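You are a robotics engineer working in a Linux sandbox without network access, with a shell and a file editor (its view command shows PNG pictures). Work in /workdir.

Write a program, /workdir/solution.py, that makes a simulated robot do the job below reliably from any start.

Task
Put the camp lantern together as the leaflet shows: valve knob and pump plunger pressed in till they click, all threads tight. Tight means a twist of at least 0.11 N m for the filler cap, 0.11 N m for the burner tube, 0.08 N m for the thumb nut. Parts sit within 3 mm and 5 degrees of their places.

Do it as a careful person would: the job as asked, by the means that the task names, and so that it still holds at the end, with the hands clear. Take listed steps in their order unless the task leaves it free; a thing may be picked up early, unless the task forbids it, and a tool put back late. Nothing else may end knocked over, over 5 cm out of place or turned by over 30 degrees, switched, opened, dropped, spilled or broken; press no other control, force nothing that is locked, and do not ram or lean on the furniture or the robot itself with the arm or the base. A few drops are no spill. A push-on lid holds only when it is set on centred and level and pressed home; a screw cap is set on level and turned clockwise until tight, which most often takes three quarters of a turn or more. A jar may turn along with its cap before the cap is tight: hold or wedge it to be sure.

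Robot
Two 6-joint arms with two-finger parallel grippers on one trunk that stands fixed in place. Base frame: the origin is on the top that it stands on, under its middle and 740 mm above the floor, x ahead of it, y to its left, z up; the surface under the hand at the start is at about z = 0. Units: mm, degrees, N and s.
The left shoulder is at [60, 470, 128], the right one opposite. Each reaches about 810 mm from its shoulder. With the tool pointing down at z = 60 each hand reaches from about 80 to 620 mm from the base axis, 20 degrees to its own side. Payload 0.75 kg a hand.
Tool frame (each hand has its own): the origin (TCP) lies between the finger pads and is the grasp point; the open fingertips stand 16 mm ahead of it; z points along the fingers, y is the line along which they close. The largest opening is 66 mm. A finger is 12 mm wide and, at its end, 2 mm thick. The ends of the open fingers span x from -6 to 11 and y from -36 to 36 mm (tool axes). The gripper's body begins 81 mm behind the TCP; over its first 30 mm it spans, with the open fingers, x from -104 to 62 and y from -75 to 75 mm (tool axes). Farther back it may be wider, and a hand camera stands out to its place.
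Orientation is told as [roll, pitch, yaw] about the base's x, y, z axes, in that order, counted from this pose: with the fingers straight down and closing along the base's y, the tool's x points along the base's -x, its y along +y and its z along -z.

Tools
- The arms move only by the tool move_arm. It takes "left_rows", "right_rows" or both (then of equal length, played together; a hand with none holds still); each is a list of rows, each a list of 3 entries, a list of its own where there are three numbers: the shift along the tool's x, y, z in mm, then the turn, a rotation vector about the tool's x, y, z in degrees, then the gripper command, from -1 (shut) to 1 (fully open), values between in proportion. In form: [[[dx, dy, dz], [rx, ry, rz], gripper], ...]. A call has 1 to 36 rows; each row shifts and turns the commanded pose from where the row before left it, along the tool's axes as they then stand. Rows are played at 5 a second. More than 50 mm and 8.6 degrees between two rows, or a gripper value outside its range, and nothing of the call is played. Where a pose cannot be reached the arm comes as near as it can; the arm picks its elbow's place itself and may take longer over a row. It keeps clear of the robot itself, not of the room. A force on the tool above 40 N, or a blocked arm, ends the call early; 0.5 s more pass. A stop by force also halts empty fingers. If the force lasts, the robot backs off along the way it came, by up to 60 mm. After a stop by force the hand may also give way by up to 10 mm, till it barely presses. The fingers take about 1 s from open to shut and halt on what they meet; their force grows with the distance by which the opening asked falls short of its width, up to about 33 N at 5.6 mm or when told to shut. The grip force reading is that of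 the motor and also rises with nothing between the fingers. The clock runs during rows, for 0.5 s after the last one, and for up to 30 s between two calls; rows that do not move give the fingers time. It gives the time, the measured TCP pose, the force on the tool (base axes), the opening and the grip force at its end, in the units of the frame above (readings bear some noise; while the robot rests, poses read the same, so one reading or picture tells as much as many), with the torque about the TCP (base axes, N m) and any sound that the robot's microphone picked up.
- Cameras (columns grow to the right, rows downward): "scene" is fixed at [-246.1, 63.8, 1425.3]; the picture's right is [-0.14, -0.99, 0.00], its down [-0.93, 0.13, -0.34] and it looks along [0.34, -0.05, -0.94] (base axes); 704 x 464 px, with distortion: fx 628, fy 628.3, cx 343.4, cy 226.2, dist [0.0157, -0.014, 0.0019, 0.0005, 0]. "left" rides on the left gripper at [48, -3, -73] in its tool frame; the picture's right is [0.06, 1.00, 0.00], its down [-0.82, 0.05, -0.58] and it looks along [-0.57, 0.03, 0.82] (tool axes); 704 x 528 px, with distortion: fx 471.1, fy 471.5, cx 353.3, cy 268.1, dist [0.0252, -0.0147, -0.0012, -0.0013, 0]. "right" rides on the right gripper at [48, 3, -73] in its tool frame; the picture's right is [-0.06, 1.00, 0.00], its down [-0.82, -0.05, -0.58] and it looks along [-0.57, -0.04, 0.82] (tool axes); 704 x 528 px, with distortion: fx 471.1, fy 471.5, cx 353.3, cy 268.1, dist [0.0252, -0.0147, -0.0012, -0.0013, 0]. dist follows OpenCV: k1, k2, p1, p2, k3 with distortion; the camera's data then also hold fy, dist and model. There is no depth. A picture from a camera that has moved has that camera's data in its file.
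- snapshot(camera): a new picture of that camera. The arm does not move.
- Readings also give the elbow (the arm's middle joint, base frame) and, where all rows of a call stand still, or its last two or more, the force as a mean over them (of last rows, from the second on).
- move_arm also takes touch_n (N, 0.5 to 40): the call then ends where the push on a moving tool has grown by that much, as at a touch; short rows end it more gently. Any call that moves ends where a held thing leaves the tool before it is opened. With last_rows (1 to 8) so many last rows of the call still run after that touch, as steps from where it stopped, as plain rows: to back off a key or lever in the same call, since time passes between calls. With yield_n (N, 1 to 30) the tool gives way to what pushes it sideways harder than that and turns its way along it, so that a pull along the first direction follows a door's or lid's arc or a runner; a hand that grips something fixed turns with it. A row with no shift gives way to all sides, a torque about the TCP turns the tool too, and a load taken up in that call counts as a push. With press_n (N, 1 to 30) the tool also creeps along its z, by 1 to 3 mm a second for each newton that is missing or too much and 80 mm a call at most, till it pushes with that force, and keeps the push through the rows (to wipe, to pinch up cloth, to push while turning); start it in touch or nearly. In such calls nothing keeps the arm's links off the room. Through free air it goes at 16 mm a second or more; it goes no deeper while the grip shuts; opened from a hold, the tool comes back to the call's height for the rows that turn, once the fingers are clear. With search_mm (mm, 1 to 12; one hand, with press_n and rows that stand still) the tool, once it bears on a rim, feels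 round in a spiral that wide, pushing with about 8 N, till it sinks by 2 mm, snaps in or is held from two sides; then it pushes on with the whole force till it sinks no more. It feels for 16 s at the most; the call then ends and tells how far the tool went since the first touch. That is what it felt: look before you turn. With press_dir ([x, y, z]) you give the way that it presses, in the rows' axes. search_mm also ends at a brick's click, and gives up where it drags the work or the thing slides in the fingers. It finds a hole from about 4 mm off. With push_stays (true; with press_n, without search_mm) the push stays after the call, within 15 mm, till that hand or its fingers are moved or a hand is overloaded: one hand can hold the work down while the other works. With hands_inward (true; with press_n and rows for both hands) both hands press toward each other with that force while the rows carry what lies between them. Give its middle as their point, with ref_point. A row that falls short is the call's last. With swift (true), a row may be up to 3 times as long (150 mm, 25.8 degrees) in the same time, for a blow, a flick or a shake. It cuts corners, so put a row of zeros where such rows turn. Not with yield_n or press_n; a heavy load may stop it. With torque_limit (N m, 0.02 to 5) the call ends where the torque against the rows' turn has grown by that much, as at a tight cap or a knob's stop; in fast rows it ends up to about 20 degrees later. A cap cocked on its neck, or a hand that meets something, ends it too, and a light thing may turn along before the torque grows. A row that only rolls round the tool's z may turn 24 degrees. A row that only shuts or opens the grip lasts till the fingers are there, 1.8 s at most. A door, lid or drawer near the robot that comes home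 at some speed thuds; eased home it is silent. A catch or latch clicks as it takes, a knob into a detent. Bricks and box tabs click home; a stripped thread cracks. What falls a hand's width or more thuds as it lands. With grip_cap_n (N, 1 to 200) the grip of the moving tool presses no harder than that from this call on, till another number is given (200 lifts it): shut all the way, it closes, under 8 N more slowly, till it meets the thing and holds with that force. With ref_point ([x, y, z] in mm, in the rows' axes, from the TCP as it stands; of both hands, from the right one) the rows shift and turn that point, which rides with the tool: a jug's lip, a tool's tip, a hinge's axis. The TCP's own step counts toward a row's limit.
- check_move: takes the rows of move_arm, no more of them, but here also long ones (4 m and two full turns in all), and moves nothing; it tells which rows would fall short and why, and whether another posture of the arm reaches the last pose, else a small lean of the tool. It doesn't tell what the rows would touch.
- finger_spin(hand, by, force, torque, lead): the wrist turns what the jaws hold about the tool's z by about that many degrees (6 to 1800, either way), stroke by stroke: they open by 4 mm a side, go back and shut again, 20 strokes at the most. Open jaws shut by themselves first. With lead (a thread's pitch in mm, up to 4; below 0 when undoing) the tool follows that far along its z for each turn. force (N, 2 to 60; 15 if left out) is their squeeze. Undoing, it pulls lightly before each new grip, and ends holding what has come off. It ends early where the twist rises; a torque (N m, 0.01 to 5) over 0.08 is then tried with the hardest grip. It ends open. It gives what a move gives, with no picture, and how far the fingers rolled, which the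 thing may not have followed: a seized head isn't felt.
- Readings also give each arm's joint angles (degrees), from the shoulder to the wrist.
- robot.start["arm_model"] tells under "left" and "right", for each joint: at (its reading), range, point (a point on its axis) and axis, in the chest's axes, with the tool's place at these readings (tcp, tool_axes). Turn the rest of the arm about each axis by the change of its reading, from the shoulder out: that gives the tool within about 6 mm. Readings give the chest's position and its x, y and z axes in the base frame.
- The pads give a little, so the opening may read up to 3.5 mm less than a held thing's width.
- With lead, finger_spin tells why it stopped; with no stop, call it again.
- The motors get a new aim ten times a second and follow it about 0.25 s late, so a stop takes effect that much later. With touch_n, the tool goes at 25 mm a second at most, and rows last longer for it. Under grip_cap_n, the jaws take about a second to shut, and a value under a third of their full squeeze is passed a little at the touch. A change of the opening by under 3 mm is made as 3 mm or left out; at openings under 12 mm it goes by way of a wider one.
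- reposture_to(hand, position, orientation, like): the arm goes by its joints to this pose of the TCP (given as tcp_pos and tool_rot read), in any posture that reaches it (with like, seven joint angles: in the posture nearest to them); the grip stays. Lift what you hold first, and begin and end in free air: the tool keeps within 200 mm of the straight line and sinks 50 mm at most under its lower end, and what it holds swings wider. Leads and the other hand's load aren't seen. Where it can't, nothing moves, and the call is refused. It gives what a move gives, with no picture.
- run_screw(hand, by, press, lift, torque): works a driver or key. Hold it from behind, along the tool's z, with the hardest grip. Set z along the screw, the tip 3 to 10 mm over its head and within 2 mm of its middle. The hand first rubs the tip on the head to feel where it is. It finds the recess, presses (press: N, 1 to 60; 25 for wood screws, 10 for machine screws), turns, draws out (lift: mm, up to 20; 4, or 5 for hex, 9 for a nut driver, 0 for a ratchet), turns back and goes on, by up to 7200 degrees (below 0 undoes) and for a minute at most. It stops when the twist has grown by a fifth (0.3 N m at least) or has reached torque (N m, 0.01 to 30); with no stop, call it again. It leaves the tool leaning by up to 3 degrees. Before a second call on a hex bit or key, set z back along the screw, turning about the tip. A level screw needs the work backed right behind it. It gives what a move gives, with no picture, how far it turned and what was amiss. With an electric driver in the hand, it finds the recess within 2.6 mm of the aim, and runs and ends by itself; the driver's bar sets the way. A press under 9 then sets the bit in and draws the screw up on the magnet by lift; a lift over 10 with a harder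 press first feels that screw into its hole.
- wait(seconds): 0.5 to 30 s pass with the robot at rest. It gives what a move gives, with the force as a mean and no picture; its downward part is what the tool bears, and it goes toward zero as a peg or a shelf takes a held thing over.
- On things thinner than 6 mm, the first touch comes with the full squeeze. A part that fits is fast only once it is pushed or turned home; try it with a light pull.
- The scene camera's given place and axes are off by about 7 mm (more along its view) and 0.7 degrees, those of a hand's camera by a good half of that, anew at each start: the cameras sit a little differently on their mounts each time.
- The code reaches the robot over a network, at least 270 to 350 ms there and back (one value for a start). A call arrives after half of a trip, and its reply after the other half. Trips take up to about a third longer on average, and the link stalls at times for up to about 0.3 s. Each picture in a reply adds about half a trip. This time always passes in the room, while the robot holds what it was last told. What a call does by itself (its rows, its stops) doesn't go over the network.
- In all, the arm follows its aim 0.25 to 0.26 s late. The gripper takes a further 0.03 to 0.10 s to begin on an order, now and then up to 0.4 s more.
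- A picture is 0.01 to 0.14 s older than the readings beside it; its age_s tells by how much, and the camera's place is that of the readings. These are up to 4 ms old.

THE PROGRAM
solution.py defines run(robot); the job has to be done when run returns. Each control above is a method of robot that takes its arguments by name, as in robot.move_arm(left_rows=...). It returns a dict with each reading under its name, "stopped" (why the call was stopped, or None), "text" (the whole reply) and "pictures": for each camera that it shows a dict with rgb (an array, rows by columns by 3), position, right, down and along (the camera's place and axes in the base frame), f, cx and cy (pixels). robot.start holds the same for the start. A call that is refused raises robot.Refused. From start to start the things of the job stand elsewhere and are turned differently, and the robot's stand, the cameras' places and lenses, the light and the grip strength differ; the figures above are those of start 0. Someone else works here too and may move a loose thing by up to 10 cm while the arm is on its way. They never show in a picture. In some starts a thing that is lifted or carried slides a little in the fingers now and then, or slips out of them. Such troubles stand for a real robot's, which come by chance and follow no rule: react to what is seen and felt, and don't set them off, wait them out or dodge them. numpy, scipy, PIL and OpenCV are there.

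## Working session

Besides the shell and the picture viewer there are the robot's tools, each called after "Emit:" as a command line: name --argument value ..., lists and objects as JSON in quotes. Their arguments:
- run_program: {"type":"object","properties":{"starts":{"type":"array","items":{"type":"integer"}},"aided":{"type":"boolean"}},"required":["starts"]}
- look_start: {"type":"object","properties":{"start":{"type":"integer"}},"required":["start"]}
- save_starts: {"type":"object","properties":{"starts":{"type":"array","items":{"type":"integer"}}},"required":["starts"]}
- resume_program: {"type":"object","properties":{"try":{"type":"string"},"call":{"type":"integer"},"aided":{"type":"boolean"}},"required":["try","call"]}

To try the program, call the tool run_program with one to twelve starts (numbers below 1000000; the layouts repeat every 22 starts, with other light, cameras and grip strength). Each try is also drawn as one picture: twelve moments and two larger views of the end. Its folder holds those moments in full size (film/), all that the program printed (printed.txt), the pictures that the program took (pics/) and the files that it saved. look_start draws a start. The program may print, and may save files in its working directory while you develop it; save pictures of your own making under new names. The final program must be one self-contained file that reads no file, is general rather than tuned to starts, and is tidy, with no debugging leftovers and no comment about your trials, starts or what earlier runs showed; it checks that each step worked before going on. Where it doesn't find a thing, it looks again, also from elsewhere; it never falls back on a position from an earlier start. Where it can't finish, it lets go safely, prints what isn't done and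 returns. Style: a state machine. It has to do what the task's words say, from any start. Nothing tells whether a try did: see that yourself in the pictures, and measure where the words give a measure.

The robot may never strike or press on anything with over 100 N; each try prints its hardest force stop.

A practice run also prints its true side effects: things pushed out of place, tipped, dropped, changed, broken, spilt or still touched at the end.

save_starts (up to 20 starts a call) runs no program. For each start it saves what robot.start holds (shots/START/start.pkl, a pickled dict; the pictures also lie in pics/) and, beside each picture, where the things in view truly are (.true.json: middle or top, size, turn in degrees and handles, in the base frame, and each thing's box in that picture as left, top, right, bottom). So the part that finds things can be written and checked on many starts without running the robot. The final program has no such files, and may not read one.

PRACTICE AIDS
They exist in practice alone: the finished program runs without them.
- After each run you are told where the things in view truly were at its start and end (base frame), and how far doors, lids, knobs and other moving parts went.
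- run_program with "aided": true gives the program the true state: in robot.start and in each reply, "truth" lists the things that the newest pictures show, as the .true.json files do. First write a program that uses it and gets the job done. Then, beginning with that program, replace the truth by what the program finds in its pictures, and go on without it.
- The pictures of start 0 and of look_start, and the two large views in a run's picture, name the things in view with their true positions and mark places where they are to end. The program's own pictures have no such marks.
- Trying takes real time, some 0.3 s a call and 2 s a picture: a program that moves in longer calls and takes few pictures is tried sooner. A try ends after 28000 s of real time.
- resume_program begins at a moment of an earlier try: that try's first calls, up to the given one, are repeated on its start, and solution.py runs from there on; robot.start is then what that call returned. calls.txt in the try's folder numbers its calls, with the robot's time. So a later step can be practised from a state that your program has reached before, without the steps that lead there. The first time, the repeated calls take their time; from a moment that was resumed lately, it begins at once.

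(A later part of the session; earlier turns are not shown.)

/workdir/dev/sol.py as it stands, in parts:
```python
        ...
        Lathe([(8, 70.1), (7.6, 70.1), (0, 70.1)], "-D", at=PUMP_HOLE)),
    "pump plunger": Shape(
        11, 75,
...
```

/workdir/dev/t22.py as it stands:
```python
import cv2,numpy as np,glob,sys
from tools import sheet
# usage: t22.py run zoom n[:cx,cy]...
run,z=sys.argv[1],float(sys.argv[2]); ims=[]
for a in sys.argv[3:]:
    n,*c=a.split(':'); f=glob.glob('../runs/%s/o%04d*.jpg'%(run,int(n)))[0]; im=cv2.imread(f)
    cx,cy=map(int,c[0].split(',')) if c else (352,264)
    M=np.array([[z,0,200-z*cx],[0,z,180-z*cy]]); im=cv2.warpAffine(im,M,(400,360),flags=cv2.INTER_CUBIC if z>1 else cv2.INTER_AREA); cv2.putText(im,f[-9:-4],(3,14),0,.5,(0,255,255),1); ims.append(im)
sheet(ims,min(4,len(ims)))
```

```bash
cd /workdir; sed -n 100,387p src/80_plan.py
```

```text
    return (max(0, 55 - joints[2]) / 12 + max(0, joints[4] - 108) / 8 + max(0, 40 - joints[4]) / 8
            + abs(joints[3]) / 60 + (joints[5] / 110) ** 2 + max(0, abs(joints[5]) - 140) / 8)


def awkwardness(arm, spots, easy_reach):
    """How hard it is for an arm to get to each of some spots on the table, as too far or too near the body."""
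    x, y = (spots - arm.chain.shoulder[:2]).T
    beyond = np.maximum(np.hypot(x, y) - easy_reach, 0)
    return 0.4 * beyond + beyond ** 2 / 120 + 25 * np.maximum(abs(np.arctan2(y, x)) / RAD - arm.chain.high[0] + 3.5, 0)


def holds(grips, leans, upright=0):
    """Holds at some grips with the tool leaning from the part's axis, the best first."""
    found = [Hold(pose((0, offset, height)) @ turn(Y * (180 + lean)) @ pose(-Z * ahead), width,
                  abs(abs(lean) - upright) / 8 + (ahead - 7) / 3 + rank / 2)
             for rank, (height, width, offset) in enumerate(grips) for lean in leans for ahead in (7, 11)
             if not offset or (abs(lean) <= 30 and ahead == 7)]
    return sorted(found, key=lambda hold: hold.cost)


def cheapest(options):
    return min(filter(None, options), key=lambda option: option.cost, default=None)


class Planner:
    """Chooses arms, holds and resting places by reach and free space.

    With spare = 1 it leaves room for what will turn out differently; with 0 it takes what works.
    """

    LEANS = (0, -15, 15, -30, 30, -45, 45)
    SIDE_LEANS = [sign * lean for lean in (90, 105, 75, 120, 60, 135, 180) for sign in (-1, 1)]

    def __init__(self, world, arms, spare):
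        self.world, self.arms, self.spare = world, arms, spare
        self.tank = world["tank"]
        self.chance, self.dice = 0, np.random.default_rng(0)    # varies a choice that keeps failing

    def lantern(self):
        return [self.tank] + self.world.riding_on(self.tank)

    def stack_top(self, but):
        return max((self.world.middle(body)[2] + body.shape.height / 2 for body in self.lantern() if body is not but),
                   default=0)

    def clear_height(self, part):
        """The height of a part's origin at which it is clear of the lantern."""
        return 7 + (part.gate if any(part.seat[:2]) else self.stack_top(self.world[part.name]))

    def seat(self, part, height=None):
        x, y, z = part.seat
        return self.world.where(self.tank) @ pose((x, y, z if height is None else height))

    def stance(self, arm, body, frame, hold, room, rise=30, back=55, near=None):
        """The best spin of a hold about a part's axis, or None where none is in reach and clear."""
        own = carry(inverse(hold.frame), body.shape.hull)
        if hand_distance(own, hold.opening).min() < self.spare - 0.5:
            return None
        back = max(back, 16 + 8 * self.spare - own[:, 2].min())
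        tools, reachable = levelled(frame) @ SPINS @ hold.frame, []
        for tool in tools[(tools[:, 2, 2] < 0.2) & (abs(tools[:, 2, 1]) < 0.9)]:
            stance = Stance(tool, pose(Z * rise) @ tool, tool @ pose(-Z * back), 0)
            postures = list(itertools.takewhile(lambda joints: joints is not None, (
                arm.chain.joints_for(each, 2 + 2 * self.spare) for each in (stance.raised, stance.backed, tool))))
            if len(postures) == 3 and np.ptp(postures, axis=0).max() < 60:
                stance.cost = max(map(strain, postures)) + 4 * abs(tool[2, 1]) + 2 * (1 + tool[2, 2])
                stance.cost += 0 if near is None else angle_between(tool[:3, 1], near[:3, 1]) / 10
                stance.cost += 1.5 * self.chance * self.dice.random()
                reachable.append(stance)
        best = None
        for stance in sorted(reachable, key=lambda each: each.cost):
            if best and stance.cost > best.cost:
                break
            gaps = list(itertools.takewhile(lambda gap: gap > 2 * self.spare - 1.5, (
                room.clearance(arm.chain, tool, hold.opening) for tool in (
                    stance.tool, stance.tool @ pose(-Z * 12), stance.tool @ pose(-Z * 30), stance.backed,
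                    pose(Z * rise / 2) @ stance.tool, stance.raised))))
            if len(gaps) == 6:
                above = [room.clearance(arm.chain, pose(Z * height) @ stance.backed, arm.OPEN) for height in (40, 90)]
                stance.cost += (8 - min(gaps[0], 8)) / 6 + (14 - min(*gaps[1:], 14)) / 4 + (14 - min(*above, 14)) / 10
                best = cheapest([best, stance])
        return best

    def release_height(self, part, hold):
        """Parts are held down to their seat, but no finger fits between guard and globe."""
        if part.name != "globe guard":
            return part.seat[2]
        fingertips = carry(hold.frame, hand_corners(hold.opening)[:8])[:, 2].min()
        return self.world.middle(self.world["lantern globe"])[2] + 52.5 - fingertips

    def seating(self, arm, part, hold, room=None):
        body, seat = self.world[part.name], self.seat(part, self.release_height(part, hold))
        top, tool = self.clear_height(part), seat @ hold.frame
        room = room or Room(self.world, close_to=self.lantern(), without=[body])
        over_top = (top + 15 - tool[2, 3]) * min(1, 1 + 4 * (-tool[2, 2] - 1))
        return self.stance(arm, body, seat, hold, room, top - seat[2, 3], max(55 if part.clicks else 20, over_top))

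    def seatings(self, part):
        """The legs that would seat a part if it could be taken that way, the best first."""
        room = Room(self.world, close_to=self.lantern(), without=[self.world[part.name]])
        return sorted((Leg(part, arm, hold, 1.5 * hold.cost + stance.cost)
                       for hold in holds(part.grips, (0,) if part.twist or part.clicks else self.LEANS)
                       for arm in self.arms for stance in [self.seating(arm, part, hold, room)] if stance),
                      key=lambda leg: leg.cost)

    def direct(self, body, frame, seatings, room):
        """The best leg that takes a part from a pose to its seat, or None."""
        best = None
        for leg in seatings:
            if best is None or leg.cost < best.cost:
                taking = self.stance(leg.arm, body, frame, leg.hold, room)
                best = cheapest([best, taking and replace(leg, cost=leg.cost + taking.cost)])
        return best

    def takings(self, part, room, frame=None):
        """The ways to take a part from where it is, or from another pose, the best first."""
        body = self.world[part.name]
        frame = self.world.where(body) if frame is None else frame
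        some_holds = (holds(part.side_grips, self.SIDE_LEANS, 90) if tilt_of(frame) > 50 else
                      holds(part.grips, self.LEANS))
        return sorted((Leg(part, arm, hold, hold.cost + stance.cost) for hold in some_holds for arm in self.arms
                       for stance in [self.stance(arm, body, frame, hold, room)] if stance),
                      key=lambda leg: leg.cost)

    def leaving(self, arm, body, rest, hold, room):
        """The stance that leaves a part at a rest or, if the fingertips stand out below it, just over it."""
        drops = (0,) if self.spare else (0, 4, 8)
        return next(filter(None, (self.stance(arm, body, pose(Z * drop) @ rest, hold, room) for drop in drops)), None)

    def shifting(self, body, takings, rest, room):
        """The best of some takings that can also leave the part at a rest, or None."""
        best = None
        for leg in takings:
            if best is None or leg.cost < best.cost:
                leaving = self.leaving(leg.arm, body, rest, leg.hold, room)
                best = cheapest([best, leaving and replace(leg, cost=leg.cost + leaving.cost, rest=rest)])
        return best

    def rests(self, size, cost_of, count, room, apart=35):
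        """Free, flat spots for something of a size, the cheapest by cost_of(spots, free) first."""
        spots = grid(230, 5) + (290, 20)
        free, level = np.array(room.leeway(spots)) - size
        usable = (free > 10) & (level > 4) & (norm(spots, axis=1) > 195 + size / 3)
        costs = cost_of(spots, free) + spots @ self.dice.normal(0, 0.25 * self.chance, 2)
        spots, found = spots[usable][np.argsort(costs[usable])], []
        while len(spots) and len(found) < count:
            found.append(np.r_[spots[0], room.floor(spots[:1])])
            spots = spots[norm(spots - spots[0], axis=1) > apart]
        return found

    def for_both(self, spots, free):
        return sum(awkwardness(arm, spots, 490) for arm in self.arms) - np.minimum(free, 70)

    def for_right(self, spots, free):
        return awkwardness(self.arms[0], spots, 400) - np.minimum(free, 110)

    def meeting(self, body, giving, taking):
        """The giver's and the taker's stances for a hand-over in the air, or None."""
        room, best = Room(self.world, without=[body]), None
        side = np.sign(taking.arm.chain.shoulder[1])
        for spot, tilt, heading in itertools.product(((300, 0, 250), (280, -side * 50, 280), (270, side * 40, 290)),
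                                                     (40, 20, 60, 80), (115, 90, 140)):
            frame = pose(spot) @ turn(Z * side * heading) @ turn(Y * tilt) @ pose(-body.shape.middle)
            giver = self.stance(giving.arm, body, frame, giving.hold, room, 0)
            if giver and (best is None or giver.cost < best.cost):
                hand = giving.arm.skin(giver.tool, giving.hold.width)
                taker = self.stance(taking.arm, body, frame, taking.hold,
                                    Room(self.world, without=[body], extra=hand), 0)
                if taker and (best is None or giver.cost + taker.cost < best.cost):
                    best = Stance(giver.tool, None, giver.backed, giver.cost + taker.cost)
            if best and best.cost < 9:
                break
        return best

    def next_leg(self, part, without=()):
        """The first leg of the easiest way to get a part to its seat, or None."""
        body, seatings = self.world[part.name], self.seatings(part)
        room = Room(self.world, self.lantern() if body.parent is self.tank else (), [body, *without])
        way = self.from_lying if tilt_of(self.world.where(body)) > 50 else self.from_standing
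        return way(part, body, seatings, room)

    def clearing(self, part, others):
        """A leg that sets aside one of some loose parts that block a part, or None."""
        world, spot = self.world, self.world.middle(self.world[part.name])
        near = sorted((other for other in others if world[other.name].known),
                      key=lambda other: norm(world.middle(world[other.name])[:2] - spot[:2])
                      - world[other.name].shape.bound)[:3]
        for blockers in [[other] for other in near] + [near[:2], near]:
            if blockers and self.next_leg(part, [world[other.name] for other in blockers]):
                for other in blockers:
                    leg = self.setting_aside(other, self.takings(other, Room(world, without=[world[other.name]])))
                    if leg:
                        return leg
        return None

    def setting_aside(self, part, takings):
        """The best of some takings that leaves a part on a roomy spot, the same way up if it can."""
        body = self.world[part.name]
        shape, frame, room = body.shape, self.world.where(body), Room(self.world, without=[body])

        def cost_of(spots, free):
            away = norm(spots - frame[:2, 3], axis=1)
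            return (awkwardness(takings[0].arm, spots, 470) - np.minimum(free, 80)
                    + 0.15 * away - 0.6 * np.minimum(away, 100))

        postures = sorted((pose(), on_its_side(shape), grounded(shape, turn(X * 180))),
                          key=lambda posture: abs(tilt_of(posture) - tilt_of(frame)))
        if body.held:       # the last resort: just as it hangs from an upright hand
            postures.append(grounded(shape, turn(Y * 180) @ body.local))
        for posture in postures if takings else ():
            upright = abs(posture[2, 2]) > 0.999
            for spot in self.rests(shape.radius if upright else shape.bound, cost_of, 6, room):
                leg = cheapest(self.shifting(body, takings, pose(spot) @ turn(Z * heading) @ posture, room)
                               for heading in ((0,) if upright else (90, 0, 180, 270)))
                if leg:
                    return leg
        return None

    def from_standing(self, part, body, seatings, room):
        best, takings = self.direct(body, self.world.where(body), seatings, room), None
        for count, spot in enumerate(spot for cost_of, many in ((self.for_both, 24), (self.for_right, 12))
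                                     for spot in self.rests(body.shape.radius, cost_of, many, room, 25)):
            if best and best.cost < 10 + count / 2:
                break
            takings = takings or self.takings(part, room)
            second = self.direct(body, pose(spot), seatings, room)
            first = second and self.shifting(body, takings, pose(spot), room)
            if first:
                first.cost += 5 + second.cost
                best = cheapest([best, first])
        return best

    def handing(self, body, takings, seatings):
        """The best of some takings after which the other hand can take the part over and seat it, or None."""
        best = None
        for arm in self.arms:
            onward = cheapest(leg for leg in seatings if leg.arm is not arm)
            for leg in [leg for leg in takings if onward and leg.arm is arm][:5]:
                if best is None or leg.cost + onward.cost + 6 < best.cost:
                    meeting = self.meeting(body, leg, onward)
                    best = cheapest([best, meeting and replace(leg, cost=leg.cost + onward.cost + meeting.cost,
                                                               onward=onward)])
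        return best

    def from_lying(self, part, body, seatings, room):
        takings = self.takings(part, room)
        best = self.handing(body, takings, seatings)
        for count, spot in enumerate(self.rests(body.shape.bound, self.for_both, 10, room)):
            if best and best.cost < 20 + 2 * count:
                break
            for rest in (lying_pose(body.shape, spot, heading) for heading in (90, 0, 180, 270)):
                first = self.shifting(body, takings, rest, room)
                second = first and self.handing(body, self.takings(part, room, rest), seatings)
                best = cheapest([best, second and replace(first, cost=first.cost + second.cost + 3)])
        return best

    def serves(self, frame, parts, spare):
        """Whether the right hand can stand upright over the places of some parts, with some reach to spare."""
        arm = self.arms[0]
        spots = [carry(frame, (*part.seat[:2], part.gate + part.grips[0][0] + 14)) for part in parts]
        return all(arm.chain.joints_for(hand_pose(spot, arm.heading_to(spot)) @ pose(-X * spare)) is not None
                   for spot in spots)

    def station(self, parts):
        """The leg that slides the tank to where some parts can be fitted, or None if there is no need or way."""
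        shoulder, frame = self.arms[0].chain.shoulder[:2], self.world.where(self.tank)
        room, radius = Room(self.world, without=self.lantern()), self.tank.shape.radius

        def cost_of(spots, free):
            return (2 * np.maximum(norm(spots - shoulder, axis=1), 440) - np.minimum(free, 40)
                    + 0.8 * norm(spots - frame[:2, 3], axis=1))

        spots = self.rests(radius, cost_of, 400, room, apart=1)
        ways = np.linspace(frame[:2, 3], np.reshape(spots, (-1, 3))[:, :2], 20)
        gaps = np.min(room.leeway(ways.reshape(-1, 2)), axis=0).reshape(20, -1) - radius
        rests = [pose(spot, frame[:3, :3]) for spot, free in zip(spots, gaps.T) if free.min() > min(free[0], 4) - 1]
        upright = [part for part in parts if part.clicks or part.twist]
        fittings = [part for part in upright if any(part.seat[:2])] or upright
        for some, spare in [(upright, 16), (upright, 10)] + [(fittings, spare) for spare in (10, 6, 2, -2)]:
            if self.serves(frame, some, spare - 5):
                break
            rest = next((rest for rest in rests if self.serves(rest, some, spare)), None)
            if rest is not None:
                takings = self.takings(TANK, Room(self.world, self.lantern(), [self.tank]))
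                return self.shifting(self.tank, takings, rest, room)
        return None
```

```bash
cd /workdir; awk '$1>=745 && $1<=818' runs/029_start74/log.txt | grep -Ev "route|post|sink|   try" | sed -E 's/^ *//; s/ +/ /g; s/lantern globe/lg/' | cut -c1-150 | head -50
```

```text
747 1289s track lg 1 (0.35 0.61) (1.00 4.56)
747 1289s track lg 4 (0.40 0.61) (0.97 4.57)
747 1289s aligned [-2.6 -2.6] [-2.6 -2.6 11.0 4.4] [346.0, -108.0] z[121.0, 224.0] y-51.0 t2
757 1303s track lg 1 (0.38 0.59) (0.97 4.45)
757 1303s track lg 4 (0.40 0.59) (0.95 4.47)
757 1303s aligned [0.4 -0.3] [0.4 -0.3 10.4 4.3] [349.0, -106.0] z[120.0, 223.0] y-52.0 t1
764 1315s lowered [-0.5 1.8 8.0 4.3]
766 1315s pivot (25 28 34 32 27 35 31 24 21 16 10) 0
766 1315s track lg 1 (0.37 0.58) (0.96 4.51)
766 1315s track lg 4 (0.39 0.59) (0.97 4.51)
766 1315s entered [0.4 -0.5 6.6 5.8] [349.0, -107.0] z[115.0, 221.0] y-52.0 t3 [349.0, -112.0] z[0.0, 140.0] y71.0 t0
770 1322s track lg 1 (0.43 0.59) (0.97 4.58)
770 1322s track lg 4 (0.45 0.59) (0.97 4.58)
776 1331s track lg 1 (0.40 0.59) (0.96 4.39)
776 1331s track lg 4 (0.39 0.59) (0.98 4.40)
776 1331s aligned [-0.1 0.4] [-0.1 0.4 8.6 6.1] [349.0, -104.0] z[119.0, 225.0] y-52.0 t3
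782 1342s lowered [-1.2 1.8 5.4 7.1]
784 1342s pivot (22 28 29 36 39 39 33 25 23 17 13) -1
784 1342s track lg 1 (0.42 0.58) (0.90 4.42)
784 1342s track lg 4 (0.35 0.58) (0.90 4.42)
784 1342s entered [0.9 5.9 5.3 4.8] [348.0, -102.0] z[115.0, 224.0] y-52.0 t5 [349.0, -112.0] z[0.0, 140.0] y71.0 t0
788 1349s track lg 1 (0.46 0.59) (0.96 4.44)
788 1349s track lg 4 (0.46 0.59) (0.95 4.45)
798 1362s track lg 1 (0.42 0.58) (0.98 4.41)
798 1362s track lg 4 (0.45 0.58) (0.97 4.41)
798 1362s aligned [0.4 1.0] [1.4 2.3 8.5 4.5] [350.0, -106.0] z[119.0, 228.0] y-53.0 t4
808 1376s track lg 1 (0.42 0.58) (0.98 4.47)
808 1376s track lg 4 (0.44 0.58) (0.97 4.48)
808 1376s aligned [-0.0 -0.5] [1.0 0.8 8.6 4.4] [350.0, -107.0] z[120.0, 228.0] y-53.0 t4
815 1388s lowered [0.7 2.1 3.3 4.5]
817 1388s pivot (22 25 26 32 36 43 38 35 24 20 15) 0
817 1388s track lg 1 (0.44 0.58) (0.96 4.42)
817 1388s track lg 4 (0.40 0.58) (0.96 4.42)
817 1388s entered [2.3 2.7 3.9 4.3] [350.0, -106.0] z[115.0, 223.0] y-52.0 t4 [349.0, -112.0] z[0.0, 140.0] y71.0 t0
```

```bash
cd /workdir/dev; ls ../runs/029_start74/o07[4-6]*; python t22.py 029_start74 1.3 756 757 765 766
```

```text
../runs/029_start74/o0746r.jpg
../runs/029_start74/o0747l.jpg
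../runs/029_start74/o0756r.jpg
../runs/029_start74/o0757l.jpg
../runs/029_start74/o0765r.jpg
../runs/029_start74/o0766l.jpg
../runs/029_start74/o0769r.jpg
```

View /workdir/dev/a.png

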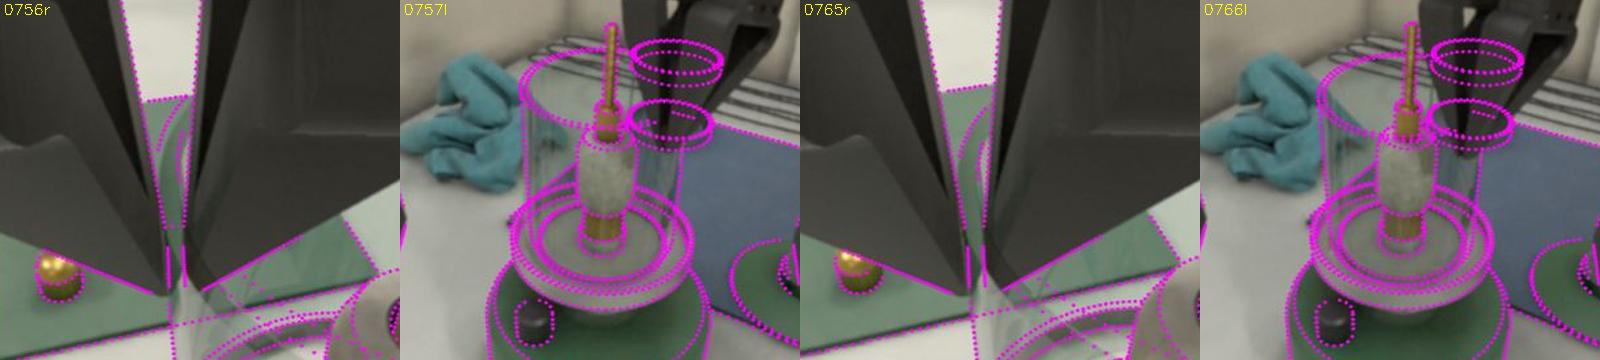

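```bash
cd /workdir/dev; ls ../runs/029_start82/o0[01]* | sed 's/.*\///' | tr '\n' ' '; awk '$1<=100' ../runs/029_start82/log.txt | grep -Ev "route|sink|   try|pivot" | sed -E 's/^ *//; s/ +/ /g; s/pump plunger/pp/' | cut -c1-200 | head -50; python t22.py 029_start82 1.5 111 112 218 219
```

```text
o0039r.jpg o0041r.jpg o0051r.jpg o0054l.jpg o0056l.jpg o0060l.jpg o0062l.jpg o0064r.jpg o0066r.jpg o0075r.jpg o0078r.jpg o0079l.jpg o0081r.jpg o0082l.jpg o0090r.jpg o0091l.jpg o0094r.jpg o0095l.jpg o0102r.jpg o0103l.jpg o0111r.jpg o0112l.jpg o0115r.jpg o0116l.jpg o0119r.jpg o0120l.jpg o0129r.jpg o0130l.jpg o0133r.jpg o0134l.jpg o0139r.jpg o0140l.jpg o0149r.jpg o0150l.jpg o0153r.jpg o0154l.jpg o0157r.jpg o0158l.jpg o0168r.jpg o0169l.jpg o0172r.jpg o0173l.jpg o0177r.jpg o0178l.jpg o0184r.jpg o0185l.jpg o0188r.jpg o0189l.jpg o0191r.jpg o0194r.jpg o0196r.jpg o0198r.jpg o0199r.jpg 0 0s == survey tank 0s
36 60s {'tank': '0.77', 'lunger': '0.55', 'e knob': '0.82', 'er cap': '0.79', 'collar': '0.78', 'er pan': '0.78', 'r tube': '0.76', 'mantle': '0.88', ' globe': '0.57', ' guard': '0.74', 'n hood': '0.7
36 60s == plan tank 212s
36 60s == approach tank 212s
39 97s track tank 1 (0.84) (0.73)
39 97s == pick tank 229s
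41 100s track tank 1 (0.79) (0.62)
44 106s gripped 17.60 [0.3 0.9 1.6 -0.1 0.4 0.1]
44 106s == slide_tank tank 236s
45 108s haul [21.3 23.7 -0.6 -0.7 1.1 -0.6] 0
46 110s haul [4.7 7.5 0.1 -0.5 -0.0 -0.8] 0
47 112s haul [-0.1 1.0 -0.0 -0.0 -0.0 0.3] 0
51 118s track tank 1 (0.75) (0.76)
51 118s == plan tank 249s
51 118s == plan pp 249s
51 118s leg pp left 6.26 [-11.0 0.0 32.0 0.0 90.0 0.0] rest True
51 118s == approach pp 250s
54 129s track pp 1 (0.71) (1.00)
54 129s == pick pp 257s
56 131s track pp 1 (0.71) (1.00)
58 136s gripped 4.60 [-0.2 -0.6 0.5 -0.0 0.3 0.2]
59 138s == deliver pp 263s
60 138s track pp 1 (0.62) (0.38)
60 138s == hand_over pp 265s
62 142s track pp 1 (0.53) (0.39)
62 142s track pp 4 (0.28) (0.47)
64 147s track pp 1 (0.66) (0.81)
66 150s track pp 1 (0.62) (0.80)
70 157s gripped 20.60 [-0.0 0.3 1.0 -0.3 -0.2 -0.2]
73 163s == deliver pp 287s
75 167s track pp 1 (0.75) (0.77)
75 167s == carry pp 291s
76 172s post 58 0 1.62 [63.4 13.2 81.9 -0.8 62.5 -1.6]
77 176s == insert pp 297s
79 176s track pp 1 (0.59 0.55) (1.45 1.18)
79 176s track pp 4 (0.58 0.55) (1.46 1.18)
82 180s track pp 1 (0.58 0.54) (1.41 1.20)
82 180s track pp 4 (0.57 0.55) (1.41 1.20)
82 180s aligned [0.3 -0.3] [0.6 0.1 58.6 0.8] [361.0, -114.0] z[74.0, 149.0] y14.0 t0
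89 190s lowered [-0.7 0.1 55.1 1.2]
91 190s track pp 1 (0.58 0.57) (1.43 1.20)
91 190s entered [-0.7 0.1 54.8 1.2] [360.0, -114.0] z[70.0, 145.0] y14.0 t1 [309.0, -100.0] z[0.0, 140.0] y-25.0 t0
95 195s track pp 1 (0.60 0.57) (1.44 1.21)
```

View /workdir/dev/a.png

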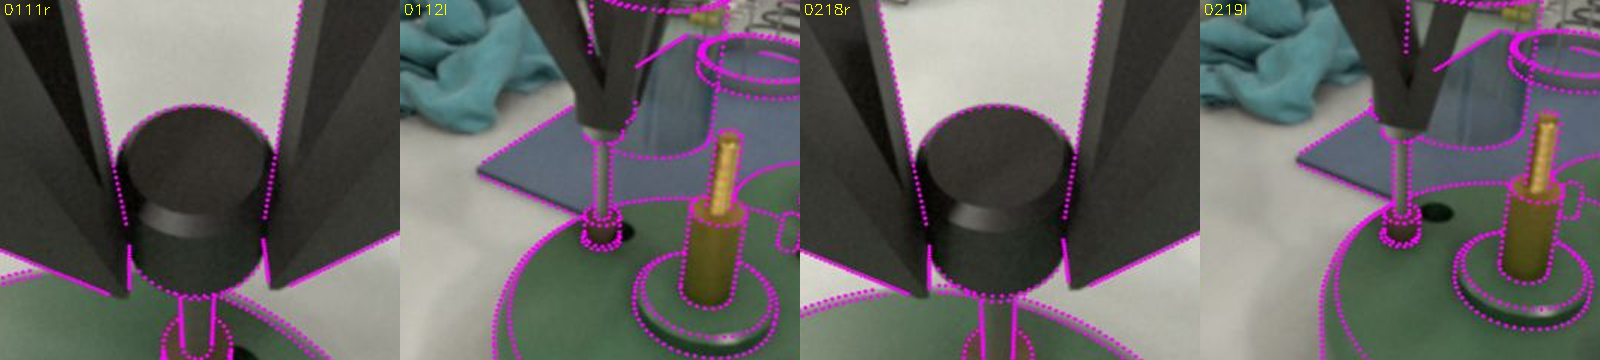

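```bash
cd /workdir; sed -n 95,201p src/40_view.py; sed -n 1,215p src/50_world.py
```

```text
            warm, cool = warm - np.median(warm[grey]), cool - np.median(cool[grey])
        else:
            warm, cool = warm - 0.02, cool + 0.08
        plain = ramp(np.hypot(warm, cool), 0.25, 0.14)
        maps = {
            "G": ramp(warm, -0.06, -0.16) * ramp(cool, 0.06, -0.02),
            "L": ramp(cool, 0.1, 0.22) * ramp(warm, 0.0, -0.08) * ramp(warm, -0.65, -0.5),
            "B": ramp(cool, -0.25, -0.45) * ramp(warm, 0.6, 0.45) * ramp(warm, -0.2, -0.08),
            "R": ramp(warm, 0.45, 0.7),
            "S": plain * ramp(light, np.log(45), np.log(70)),
            "D": np.maximum(ramp(light, np.log(110), np.log(80)) * ramp(np.hypot(warm, cool), 0.3, 0.15),
                            ramp(light, np.log(50), np.log(35))),
            "O": ramp(warm, 0.02, 0.09) * ramp(cool, -0.06, -0.14) * ramp(cool, -0.6, -0.45),
            "T": ramp(warm, 0.08, 0.2) * ramp(warm, 0.8, 0.6) * ramp(cool, -0.45, -0.3),
        }
        return {letter: (255 * agreement).astype(np.uint8).ravel() for letter, agreement in maps.items()}

    def find_edges(self, pixels, normals, reach):
        """How far along each normal the likeliest edge lies, and how much it counts."""
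        steps = np.arange(-reach - 1, reach + 1.01, 0.5)
        line = pixels[:, None] + normals[:, None] * steps[:, None]
        across = normals[:, None, ::-1] * [-1, 1]
        values = sum(cv2.remap(self.image, (line + side * across).astype(np.float32), None,
                               cv2.INTER_LINEAR, borderMode=cv2.BORDER_REPLICATE)
                     for side in (-1.5, 0, 1.5)) / 3
        slope = norm(values[:, 2:] - values[:, :-2], axis=2) / np.sqrt(3)
        contrast = slope[:, 1:-1] / (values[:, 2:-2].mean(2) + 20)
        peaks = (slope[:, 1:-1] >= slope[:, :-2]) & (slope[:, 1:-1] > slope[:, 2:])
        merit = peaks * np.minimum(contrast, 0.12) * np.exp(-1.4 * (steps[2:-2] / reach) ** 2)
        rows, best = np.arange(len(pixels)), merit.argmax(1)
        a, b, c = (slope[rows, best + k] for k in range(3))
        shifts = steps[best + 2] + np.clip(0.25 * (a - c) / np.minimum(a - 2 * b + c, -1e-6), -0.5, 0.5)
        return shifts, peaks[rows, best] * ramp(contrast[rows, best], 0.01, 0.04)


class Sketch:
    """What a shape at some pose should look like in a view: edge points and coloured spots."""

    def __init__(self, view, shape, seen_at, screens=(), spacing=5.0):
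        self.view, self.seen_at = view, seen_at
        eye = inverse(seen_at)[:3, 3]
        points, directions = shape.edges(eye, spacing * norm(eye - shape.middle) / view.focal[0])
        keep = self.unscreened(points, screens)
        self.points, directions = points[keep], directions[keep]
        self.pixels = self.project(self.points)
        self.normals = unit(self.project(self.points + 0.1 * directions) - self.pixels)[:, ::-1] * [-1, 1]
        front = (unit(eye - shape.skin) * shape.normals).sum(1) > 0.3
        spots = np.flatnonzero(front & (shape.colours != "-"))
        spots = np.concatenate([[]] + [thinned(spots[shape.colours[spots] == letter], 25)
                                       for letter in sorted(set(shape.colours[spots]))]).astype(int)
        spots = spots[~shape.hides(eye, shape.skin[spots]) & self.unscreened(shape.skin[spots], screens)]
        self.spots, self.letters = shape.skin[spots], shape.colours[spots]

    def project(self, points):
        return self.view.project(carry(self.seen_at, points))

    def unscreened(self, points, screens):
        points = carry(self.seen_at, points)
        keep = points[:, 2] > 30
        for shape, seen_at in screens:
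            back = inverse(seen_at)
            keep &= ~shape.hides(back[:3, 3], carry(back, points))
        return keep

    def judge(self, move=None, most=150, blur=1.0):
        """Agreement with the picture and the share in sight, for each of some moves.

        move maps points of the shape to their pixels under each move.
        """
        view = self.view
        move = move or (lambda points: self.project(points)[None])
        some = thinned(np.arange(len(self.points)), most)
        at = view.index(move(self.points[some]))
        free = view.free.ravel()[at]
        count = free.sum(1, dtype=np.float32)
        x, y = self.normals[some].T
        wanted = np.c_[x * x - y * y, 2 * x * y].astype(np.float32).ravel() / 127
        score = (view.grain(blur).take(at, 0) * free[..., None]).reshape(len(at), -1) @ wanted / (count + 3)
        total, weight = 0.7 * 0.1, 0.1
        for letter in set(self.letters):
            at = view.index(move(self.spots[self.letters == letter]))
            free = view.free.ravel()[at]
            spots = free.sum(1, dtype=np.float32)
            total = total + (view.colours[letter][at] * free).sum(1) / 255 / (spots + 2)
            weight = weight + spots / (spots + 2)
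        return score * np.minimum(total / weight / 0.7, 1), count / max(len(some), 1)

    def best_shift(self, reach):
        """The shift in the picture, up to reach pixels, at which the sketch agrees best."""
        best = np.zeros(2)
        for step, span in ((max(1.0, reach / 20), reach), (1.0, max(1.0, reach / 20))):
            shifts = best + grid(span, step)
            score, share = self.judge(lambda points: self.project(points) + shifts[:, None])
            merit = score * ramp(share, 0, 0.8 * share[len(share) // 2] + 1e-6)
            best = shifts[(merit * (1 - 0.15 * (norm(shifts, axis=1) / reach) ** 2)).argmax()]
        return best


def thinned(items, most):
    return items[np.linspace(0, len(items) - 1, most).astype(int)] if len(items) > most else items


def grid(reach, step):
    line = np.arange(-int(reach / step), int(reach / step) + 1) * step
    return np.stack(np.meshgrid(line, line), -1).reshape(-1, 2)


# ------------------------------------------------------------------ world model

class Body:
    """A thing whose pose is estimated: on the table, in a hand (a Chain) or on another Body."""

    def __init__(self, name, slot):
        self.name, self.shape, self.slot = name, SHAPES[name], slot
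        self.parent = self.local = None

    @property
    def known(self):
        return self.local is not None

    @property
    def held(self):
        return isinstance(self.parent, Chain)


class World:
    """An iterated Kalman filter over the arms' errors and the poses of all things."""

    SLIP = np.array([0.25, 0.25, 0.25, 0.04, 0.04, 0.04])   # a camera's error in one view

    def __init__(self, chains):
        self.slots = {chain: slice(16 * i, 16 * i + 16) for i, chain in enumerate(chains)}
        first = 16 * len(chains)
        self.bodies = {name: Body(name, slice(first + 6 * i, first + 6 * i + 6))
                       for i, name in enumerate(SHAPES)}
        self.size = first + 6 * len(SHAPES)
        self.cov = np.diag(np.r_[np.tile(Chain.DOUBT, len(chains)), np.ones(6 * len(SHAPES))] ** 2)
        self.joints, self.openings = {}, {}
        self.pegs = np.zeros((0, 3))        # points on what stays behind when a part is lifted off it

    def __getitem__(self, name):
        return self.bodies[name]

    def known(self):
        return [body for body in self.bodies.values() if body.known]

    def where(self, thing, joints=None):
        """The pose in the base frame of a body or of a chain's tool."""
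        if thing is None:
            return np.eye(4)
        if isinstance(thing, Chain):
            return thing.tool((joints or self.joints)[thing])
        return self.where(thing.parent, joints) @ thing.local

    def riding_on(self, base):
        return [body for body in self.known() if body.parent is base]

    def middle(self, body):
        return carry(self.where(body), body.shape.middle)

    def slopes(self, thing, joints):
        """How a thing moves, in the base frame, with each unknown."""
        if isinstance(thing, Body):
            out = self.slopes(thing.parent, joints)
            out[:, thing.slot] = adjoint(self.where(thing, joints) @ pose(thing.shape.middle))
            return out
        out = np.zeros((6, self.size))
        if thing is not None:
            out[:, self.slots[thing]] = thing.tool_slopes(joints[thing])
        return out

    def put(self, body, frame, doubt, parent=None):
        """Start a body anew at a pose in the base frame; doubt is told along the base's axes."""
        body.parent, body.local = parent, inverse(self.where(parent)) @ frame
        self.cov[body.slot, :] = self.cov[:, body.slot] = 0
        self.loosen(body, doubt)

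    def loosen(self, body, doubt):
        back = adjoint(pose(rot=self.where(body)[:3, :3].T))
        self.cov[body.slot, body.slot] += back @ np.diag(np.square(doubt) + 1e-6) @ back.T

    def forget(self):
        """Keep the estimates but drop the certainty, so that the same views can be used anew."""
        own = np.diag(self.cov).copy()
        for slot in self.slots.values():
            own[slot] = Chain.DOUBT ** 2
        first = 16 * len(self.slots)
        own[first:] = np.where(own[first:] > 0.01, 25, own[first:])
        self.cov = np.diag(own)

    def drift(self, chain):
        self.cov[self.slots[chain], self.slots[chain]] += np.diag(Chain.DRIFT ** 2)

    def save(self):
        return ({chain: chain.errors for chain in self.slots},
                {body: (body.parent, body.local) for body in self.bodies.values()}, self.cov.copy())

    def restore(self, saved, change=None):
        errors, places, cov = saved
        change = np.zeros(self.size) if change is None else change
        for chain, slot in self.slots.items():
            chain.errors = errors[chain] + change[slot]
        for body, (body.parent, body.local) in places.items():
            if body.known:
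                middle = body.shape.middle
                body.local = body.local @ pose(middle) @ motion(change[body.slot]) @ pose(-middle)
        self.cov = cov.copy()

    def camera(self, view):
        return self.where(view.chain, view.joints) @ view.chain.mount @ motion(view.slip)

    def seen_at(self, view, body):
        return inverse(self.camera(view)) @ self.where(body, view.joints)

    def seen_slopes(self, view, body):
        """How a body, or with None the fingers, moves in a view's frame with each unknown."""
        out = np.zeros((6, self.size))
        if body is not None:
            apart = self.slopes(body, view.joints) - self.slopes(view.chain, view.joints)
            out = adjoint(inverse(self.camera(view))) @ apart
        first = self.slots[view.chain].start
        out[:, first:first + 6] -= np.eye(6)
        return out

    def screens(self, view, shape, seen_at, but=None):
        """The known things that may hide part of a shape in a view."""
        target, found = carry(seen_at, shape.middle), []
        for body in self.known():
            if body is but or body.shape.clear or body.shape.flat:
                continue
            other = self.seen_at(view, body)
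            middle = carry(other, body.shape.middle)
            sizes = [np.arcsin(min(1, s.bound / norm(at))) / RAD
                     for s, at in ((shape, target), (body.shape, middle))]
            if angle_between(target, middle) < sum(sizes):
                found.append((body.shape, other))
        for chain, opening in view.openings.items():
            other = inverse(self.camera(view)) @ self.where(chain, view.joints)
            if chain is not view.chain and norm(other[:3, 3] - target) < 200 + shape.bound:
                found.append((Hand(opening), other))
        return found

    def sketch(self, view, body):
        """The body as it should look in a view, or None where too little of it is in sight."""
        seen_at = self.seen_at(view, body)
        if not in_front(view, body.shape, seen_at):
            return None
        sketch = Sketch(view, body.shape, seen_at, self.screens(view, body.shape, seen_at, body))
        sketch.share = view.shows(sketch.pixels).sum() / len(Sketch(view, body.shape, seen_at).pixels)
        return sketch if view.shows(sketch.pixels).sum() >= 15 and sketch.share > 0.15 else None

    def score(self, views, body):
        """How well the views bear out a body's pose, and how much of it they show in all."""
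        sketches = [sketch for sketch in (self.sketch(view, body) for view in views) if sketch]
        seen = sum(sketch.share for sketch in sketches)
        return sum(sketch.judge()[0][0] * sketch.share for sketch in sketches) / (seen + 1e-6), seen

    def joint_score(self, views, bodies):
        scores, seen = np.transpose([self.score(views, body) for body in bodies])
        return scores @ seen / (seen.sum() + 1e-6), seen.sum()

    def pixel_doubt(self, view, body):
        middle = carry(self.seen_at(view, body), body.shape.middle)
        moves = pixel_slopes(view, np.tile(middle, (2, 1)), np.eye(2)) @ self.seen_slopes(view, body)
        return np.sqrt(np.linalg.eigvalsh(moves @ self.cov @ moves.T)[-1])

    def match_body(self, view, body, reach, search):
        sketch = self.sketch(view, body)
        if sketch is None:
            return None
        shift = 0
        if search:
            shift = sketch.best_shift(min(3 * self.pixel_doubt(view, body) + 3, 80))
        keep = view.shows(sketch.pixels + shift)
        return matched(view, body, sketch.points[keep], (sketch.pixels + shift)[keep],
                       sketch.normals[keep], reach)

    def match_fingers(self, view, reach):
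        points, pixels, normals = view.finger_outline()
        keep = ((pixels > 4) & (pixels < view.size - 5)).all(1)
        return matched(view, None, points[keep], pixels[keep], normals[keep], reach)

    def find_fingers(self, views):
        """Learn where a camera sits on its hand from the dark outline of the fingers."""
        view, chain = views[0], views[0].chain
        light = np.log(np.max([each.image.mean(2) for each in views], axis=0) + 20).ravel()
        for span, step, gap in ((14, 1.4, 7), (1.5, 0.3, 2.5)):
            points, _, normals = view.finger_outline()
            shifts = np.array(list(itertools.product(np.arange(-span, span + 0.01, step), repeat=3)))
            pixels = view.project(carry(inverse(chain.mount), points[::2]) - shifts[:, None])
            outside, inside = (light[view.index(pixels + sign * gap * normals[::2])] for sign in (1, -1))
            best = np.minimum(outside - inside, 0.6).sum(1).argmax()
            chain.errors = chain.errors + np.r_[shifts[best], np.zeros(13)]
        self.fit(views, [None], (5, 3, 2, 2), search=False)
        for view in views:
            view.mask_fingers()

    def fit(self, views, bodies, reaches=(6, 4, 2.5, 2), search=True):
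        """Update all estimates from the edges of some bodies (None: the fingers) in some views."""
        saved = self.save()
        prior = np.diag(np.r_[np.zeros(self.size), np.tile(self.SLIP ** -2, len(views))])
        prior[:self.size, :self.size] = np.linalg.inv(self.cov)
        change = np.r_[np.zeros(self.size), np.concatenate([view.slip for view in views])]
        information = prior
        for reach in reaches:
            matches = [self.match_body(view, body, reach, search) if body else
                       self.match_fingers(view, reach) for view in views for body in bodies]
            for softness in ((30, 8, 3, 1.5) if search else (2, 1)):
                information, pull = prior.copy(), prior @ change
                for match in filter(None, matches):
                    slopes = np.zeros((6, len(change)))
                    slopes[:, :self.size] = self.seen_slopes(match.view, match.body)
                    if match.body and match.body.parent is not match.view.chain:
                        first = self.size + 6 * views.index(match.view)
                        slopes[:, first:first + 6] = -np.eye(6)
                    seen_at = (self.seen_at(match.view, match.body) if match.body else
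                               inverse(match.view.chain.mount))
                    weight, force = match.equations(seen_at, softness * max(0.6, reach / 4))
                    information += slopes.T @ weight @ slopes
                    pull += slopes.T @ force
                change = change - np.linalg.solve(information, pull)
                self.restore(saved, change)
```

```bash
cd /workdir; cat dev/tools.py dev/t30.py | head -90; cat dev/inline.py | head -120
```

```text
import sys,json,glob,pickle,time; sys.path.insert(0,'/workdir/dev')
from sol import *
np.set_printoptions(precision=2,suppress=True,linewidth=200)
TN={'lantern tank':'tank','green parts board':'green board','blue parts board':'blue board'}
def truth_of(start):
    T={}
    for c in ['scene','left','right']:
        for t in json.load(open(f'/workdir/shots/{start%22}/pics/000_{c}.true.json'))['things']: T[TN.get(t['name'],t['name'])]=t
    return T
def tpose(n,t,az=0):
    sh=SHAPES[n]; c=np.array(t['centre'],float); yaw=t['yaw']+(90 if 'board' in n else 0)
    if 'board' in n: return pose([c[0],c[1],0])@turn(Z*yaw)
    if not t.get('tilt'): return pose([c[0],c[1],t['foot_top_z'][0]])@turn(Z*yaw)
    return pose(c)@turn(Z*az)@turn(Y*t['tilt'])@pose(-sh.middle)
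def loadpic(f):
    d=json.load(open(f[:-3]+'json')); d['rgb']=cv2.imread(f)[:,:,::-1].copy(); return d
def overlay(w,v,bodies=None,scale=1,rot=True):
    im=cv2.resize((255*(v.image.clip(0,255)/255)**.75).astype(np.uint8)[:,:,::-1],None,fx=scale,fy=scale,interpolation=cv2.INTER_CUBIC).copy()
    P=[v.project(carry(inverse(v.chain.mount),finger_edges(v.opening)[0]))]
    for b in bodies or w.known():
        s=w.sketch(v,b)
        if s: P.append(s.pixels[v.shows(s.pixels)])
    for x in np.vstack(P):
        x=(x+.5)*scale-.5
        if abs(x).max()<3000: cv2.circle(im,(int(x[0]*8+.5),int(x[1]*8+.5)),6,(255,0,255),-1,cv2.LINE_AA,3)
    return cv2.rotate(im,cv2.ROTATE_180) if rot else im
def sheet(ims,nc,f='/workdir/dev/a.png',sc=1):
    ims=[cv2.resize(i,None,fx=sc,fy=sc,interpolation=cv2.INTER_AREA) for i in ims]
    while len(ims)%nc: ims.append(ims[0]*0)
    cv2.imwrite(f,np.vstack([np.hstack(ims[i:i+nc]) for i in range(0,len(ims),nc)]))
def loadset(st):
    S=pickle.load(open(f'/workdir/shots/{st}/start.pkl','rb'))
    ch={s:Chain(S,s) for s in('left','right')}; w=World(list(ch.values()))
    el,er,loc,sl=pickle.load(open(f'/workdir/dev/w{st}.pkl','rb')); ch['left'].errors=el; ch['right'].errors=er
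    w.cov[:32,:32]=np.eye(32)*1e-6
    V={}
    for s,c in ch.items():
        V[s]=[View(loadpic(f),c,{},{c:66.}) for f in sorted(glob.glob(f'/workdir/runs/007_start{st}/pics/*_{s}.png'))[1:]]
        for v,x in zip(V[s],sl[s]): v.slip=x
    for n,l in loc.items(): w.put(w[n],l,[.1,.1,.05,.02,.02,.1])
    return w,ch,V
def crop(w,v,b,size=300,draw=True,pad=1.25):
    sa=w.seen_at(v,b); m=carry(sa,b.shape.middle); c=v.project(m); r=b.shape.bound*pad*v.focal[0]/m[2]
    k=size/(2*r); M=np.array([[k,0,size/2-k*c[0]],[0,k,size/2-k*c[1]]])
    im=cv2.warpAffine((255*(v.image.clip(0,255)/255)**.7).astype(np.uint8)[:,:,::-1].copy(),M,(size,size),flags=cv2.INTER_CUBIC)
    if draw:
        s=Sketch(v,b.shape,sa,w.screens(v,b.shape,sa,b),spacing=8/k)
        for x in s.pixels@M[:,:2].T+M[:,2]:
            if abs(x).max()<3000: cv2.circle(im,(int(x[0]*8+.5),int(x[1]*8+.5)),6,(255,0,255),-1,cv2.LINE_AA,3)
    return cv2.rotate(im,cv2.ROTATE_180)
class FakeRobot:
    def __init__(s,st): s.start=pickle.load(open(f'/workdir/shots/{st}/start.pkl','rb'))
def board_floor(T,p):
    for n,h in(('green board',(110,110)),('blue board',(145,150))):
        if n in T and abs(p[0]-T[n]['centre'][0])<h[0] and abs(p[1]-T[n]['centre'][1])<h[1]: return 6
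    return 0
def guess_pose(n,t,T):
    if n=='pump plunger': return tpose(n,t,t['yaw']+180)
    if t.get('tilt',0)>60: return tpose(n,dict(t,centre=[*t['centre'][:2],17]),(t['yaw']+180)%180-90)
    if t.get('tilt'):
        g=np.array(T['green board']['centre'][:2]); d=np.array(t['centre'][:2])-g; k=abs(d).argmax()
        return tpose(n,t,(0 if d[0]>0 else 180) if k==0 else (90 if d[1]>0 else -90))
    return tpose(n,t)
def true_world(st):
    r=FakeRobot(st); T=truth_of(st)
    ch=[Chain(r.start,s) for s in('right','left')]; w=World(ch); arms=[Arm(r,w,c) for c in ch]
    for n,t in T.items():
        if n in SHAPES: w.put(w[n],guess_pose(n,t,T),[1]*6)
    w.put(w['plunger stand'],w.where(w['green board'])@pose([65,0,6]),[1]*6)
    return w,arms,T
import os
class _P(pickle.Pickler):
    def persistent_id(s,o):
        if isinstance(o,Shape): return ('shape',[n for n,x in SHAPES.items() if x is o][0])
        if isinstance(o,Part): return ('part',o.name)
        if type(o).__name__ in('Spy','FakeRobot'): return ('robot',0)
        if isinstance(o,itertools.cycle): return ('cycle',0)
class _U(pickle.Unpickler):
    def persistent_load(s,p):
        return globals()[p[1]] if p[0]=='class' else SHAPES[p[1]] if p[0]=='shape' else {q.name:q for q in [TANK]+LEAFLET}[p[1]] if p[0]=='part' else itertools.cycle([(0,0),(12,5),(-12,0)]) if p[0]=='cycle' else None
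def save_ck(job,name,n,f):
    if not os.path.exists(f): _P(open(f,'wb')).dump((job,name,n))
def load_ck(f): return _U(open(f,'rb')).load()
def ck(run,n):
    import sol
    sol.log=lambda *a:print(*a); sol.keep=lambda *a:None; sol.truth=lambda n:''
    j=load_ck(glob.glob("/workdir/runs/%s/ck%04d.pkl"%(run,n))[0])[0]
    for o in j.arms+[j.planner,j.fitter]: o.dice=np.random.default_rng(0); o.chance=0
    return j
def plot(panels,f='/workdir/dev/a.png',W=1000,H=170):


# ---- development logging (not part of the final program)
import os, pickle, time, traceback, resource
TN={'lantern tank':'tank','green parts board':'green board','blue parts board':'blue board'}
class Spy:
    def __init__(s,r): s.r=r; s.start=r.start; s.Refused=r.Refused; s.n=0; s.truth={}; s.clock=0; s.logf=open('calls.log','w'); s.take(r.start)
    def take(s,rep):
        for t in rep.get('truth') or []: s.truth[TN.get(t['name'],t['name'])]=t
        s.clock=rep.get('clock',s.clock)
    def __getattr__(s,k):
        def f(**a):
            s.n+=1; rep=getattr(s.r,k)(**a); s.take(rep); tx=rep.get('text','')
            s.logf.write('%d %s %s\n   %s\n'%(s.n,k,{x:(len(y) if 'rows' in x else y) for x,y in a.items()},tx.replace('\n',' | ') if k!='snapshot' else '')); s.logf.flush()
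            if 'heard' in tx: log('   sound',re.findall(r"heard: (.*)",tx))
            if 'leant' in tx: log('!! LEANT',re.findall(r".*leant.*",tx))
            return rep
        return f
def fmt(x):
    if isinstance(x,(float,np.floating)): return '%.2f'%x
    if isinstance(x,np.ndarray): return '['+' '.join('%.1f'%v for v in x.ravel())+']'
    if isinstance(x,(list,tuple)): return '('+' '.join(map(fmt,x))+')'
    return str(x).replace('\n',' | ')
def log(*a):
    LOGF.write('%4d %5.0fs '%(SPY.n,SPY.clock)+' '.join(map(fmt,a))+'\n'); LOGF.flush()
def overlay(w,v):
    im=(255*(v.image.clip(0,255)/255)**.75).astype(np.uint8)[:,:,::-1].copy()
    P=[v.project(carry(inverse(v.chain.mount),finger_edges(v.opening)[0]))]
    for b in w.known():
        s=w.sketch(v,b)
        if s: P.append(s.pixels[v.shows(s.pixels)])
    for x in np.vstack(P):
        if abs(x).max()<3000: cv2.circle(im,(int(x[0]*8+.5),int(x[1]*8+.5)),6,(255,0,255),-1,cv2.LINE_AA,3)
    return cv2.rotate(im,cv2.ROTATE_180)
def keep(w,vs):
    for v in vs: cv2.imwrite('o%04d%s.jpg'%(v.n,v.chain.side[0]),overlay(w,v),[1,80])
def truth(n):
    t=SPY.truth.get(n)
    return t and '%s z%s y%s t%s'%(t['centre'][:2],t['foot_top_z'],t['yaw'],t.get('tilt',0))
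class _P(pickle.Pickler):
    def persistent_id(s,o):
        if isinstance(o,Shape): return ('shape',[n for n,x in SHAPES.items() if x is o][0])
        if isinstance(o,Part): return ('part',o.name)
        if type(o).__name__ in('Spy','FakeRobot'): return ('robot',0)
        if isinstance(o,itertools.cycle): return ('cycle',0)
        if isinstance(o,type) and globals().get(o.__name__) is o and o.__module__==__name__: return ('class',o.__name__)
class _U(pickle.Unpickler):
    def persistent_load(s,p):
        return globals()[p[1]] if p[0]=='class' else SHAPES[p[1]] if p[0]=='shape' else {q.name:q for q in [TANK]+LEAFLET}[p[1]] if p[0]=='part' else itertools.cycle([(0,0),(12,5),(-12,0)]) if p[0]=='cycle' else None
STATES='survey plan approach pick slide_tank deliver hand_over unload set_down carry insert leave push_home tighten snug pull_tight check recover give_up inspect finish'.split()
def run(robot):
    global SPY,LOGF
    SPY=Spy(robot); LOGF=open('log.txt','w'); t0=time.time()
    look=Arm.look
    def look2(self): v=look(self); v.n=SPY.n; return v
    Arm.look=look2
    if CFG.get('resume'):
        job,name,SPY.n=_U(open('/workdir/runs/%s/ck%04d.pkl'%CFG['resume'],'rb')).load()
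        for a in job.arms: a.robot=SPY
    else: job,name=Job(SPY),'survey'
    def wrap(n):
        f=getattr(Job,n)
        def g(self):
            if n not in('survey','snug','finish') and not os.path.exists('ck%04d.pkl'%SPY.n): _P(open('ck%04d.pkl'%SPY.n,'wb')).dump((self,n,SPY.n))
            if n=='plan' and self.todo and self.todo[0].name==CFG.get('stop'): return None
            if n in CFG.get('hook',{}) and CFG['hook'][n](self)=='stop': return None
            log('==',n,self.todo[0].name if self.todo else '','%.0fs'%(time.time()-t0))
            try: return f(self)
            except Trouble as e: log('!! TROUBLE',e); raise
            except Exception: log('!! TROUBLE BUG',traceback.format_exc()[-700:]); raise
        setattr(Job,n,g)
    for n in STATES:
        if hasattr(Job,n): wrap(n)
    try: job.run(getattr(job,name))
    except Exception: log(traceback.format_exc()); print(traceback.format_exc()[-400:])
    u=resource.getrusage(resource.RUSAGE_SELF)
    print('calls',SPY.n,'real %.0f cpu %.0f MB %d'%(time.time()-t0,u.ru_utime,u.ru_maxrss/1e3),'left',[p.name for p in job.todo][:1])
CFG={}
```

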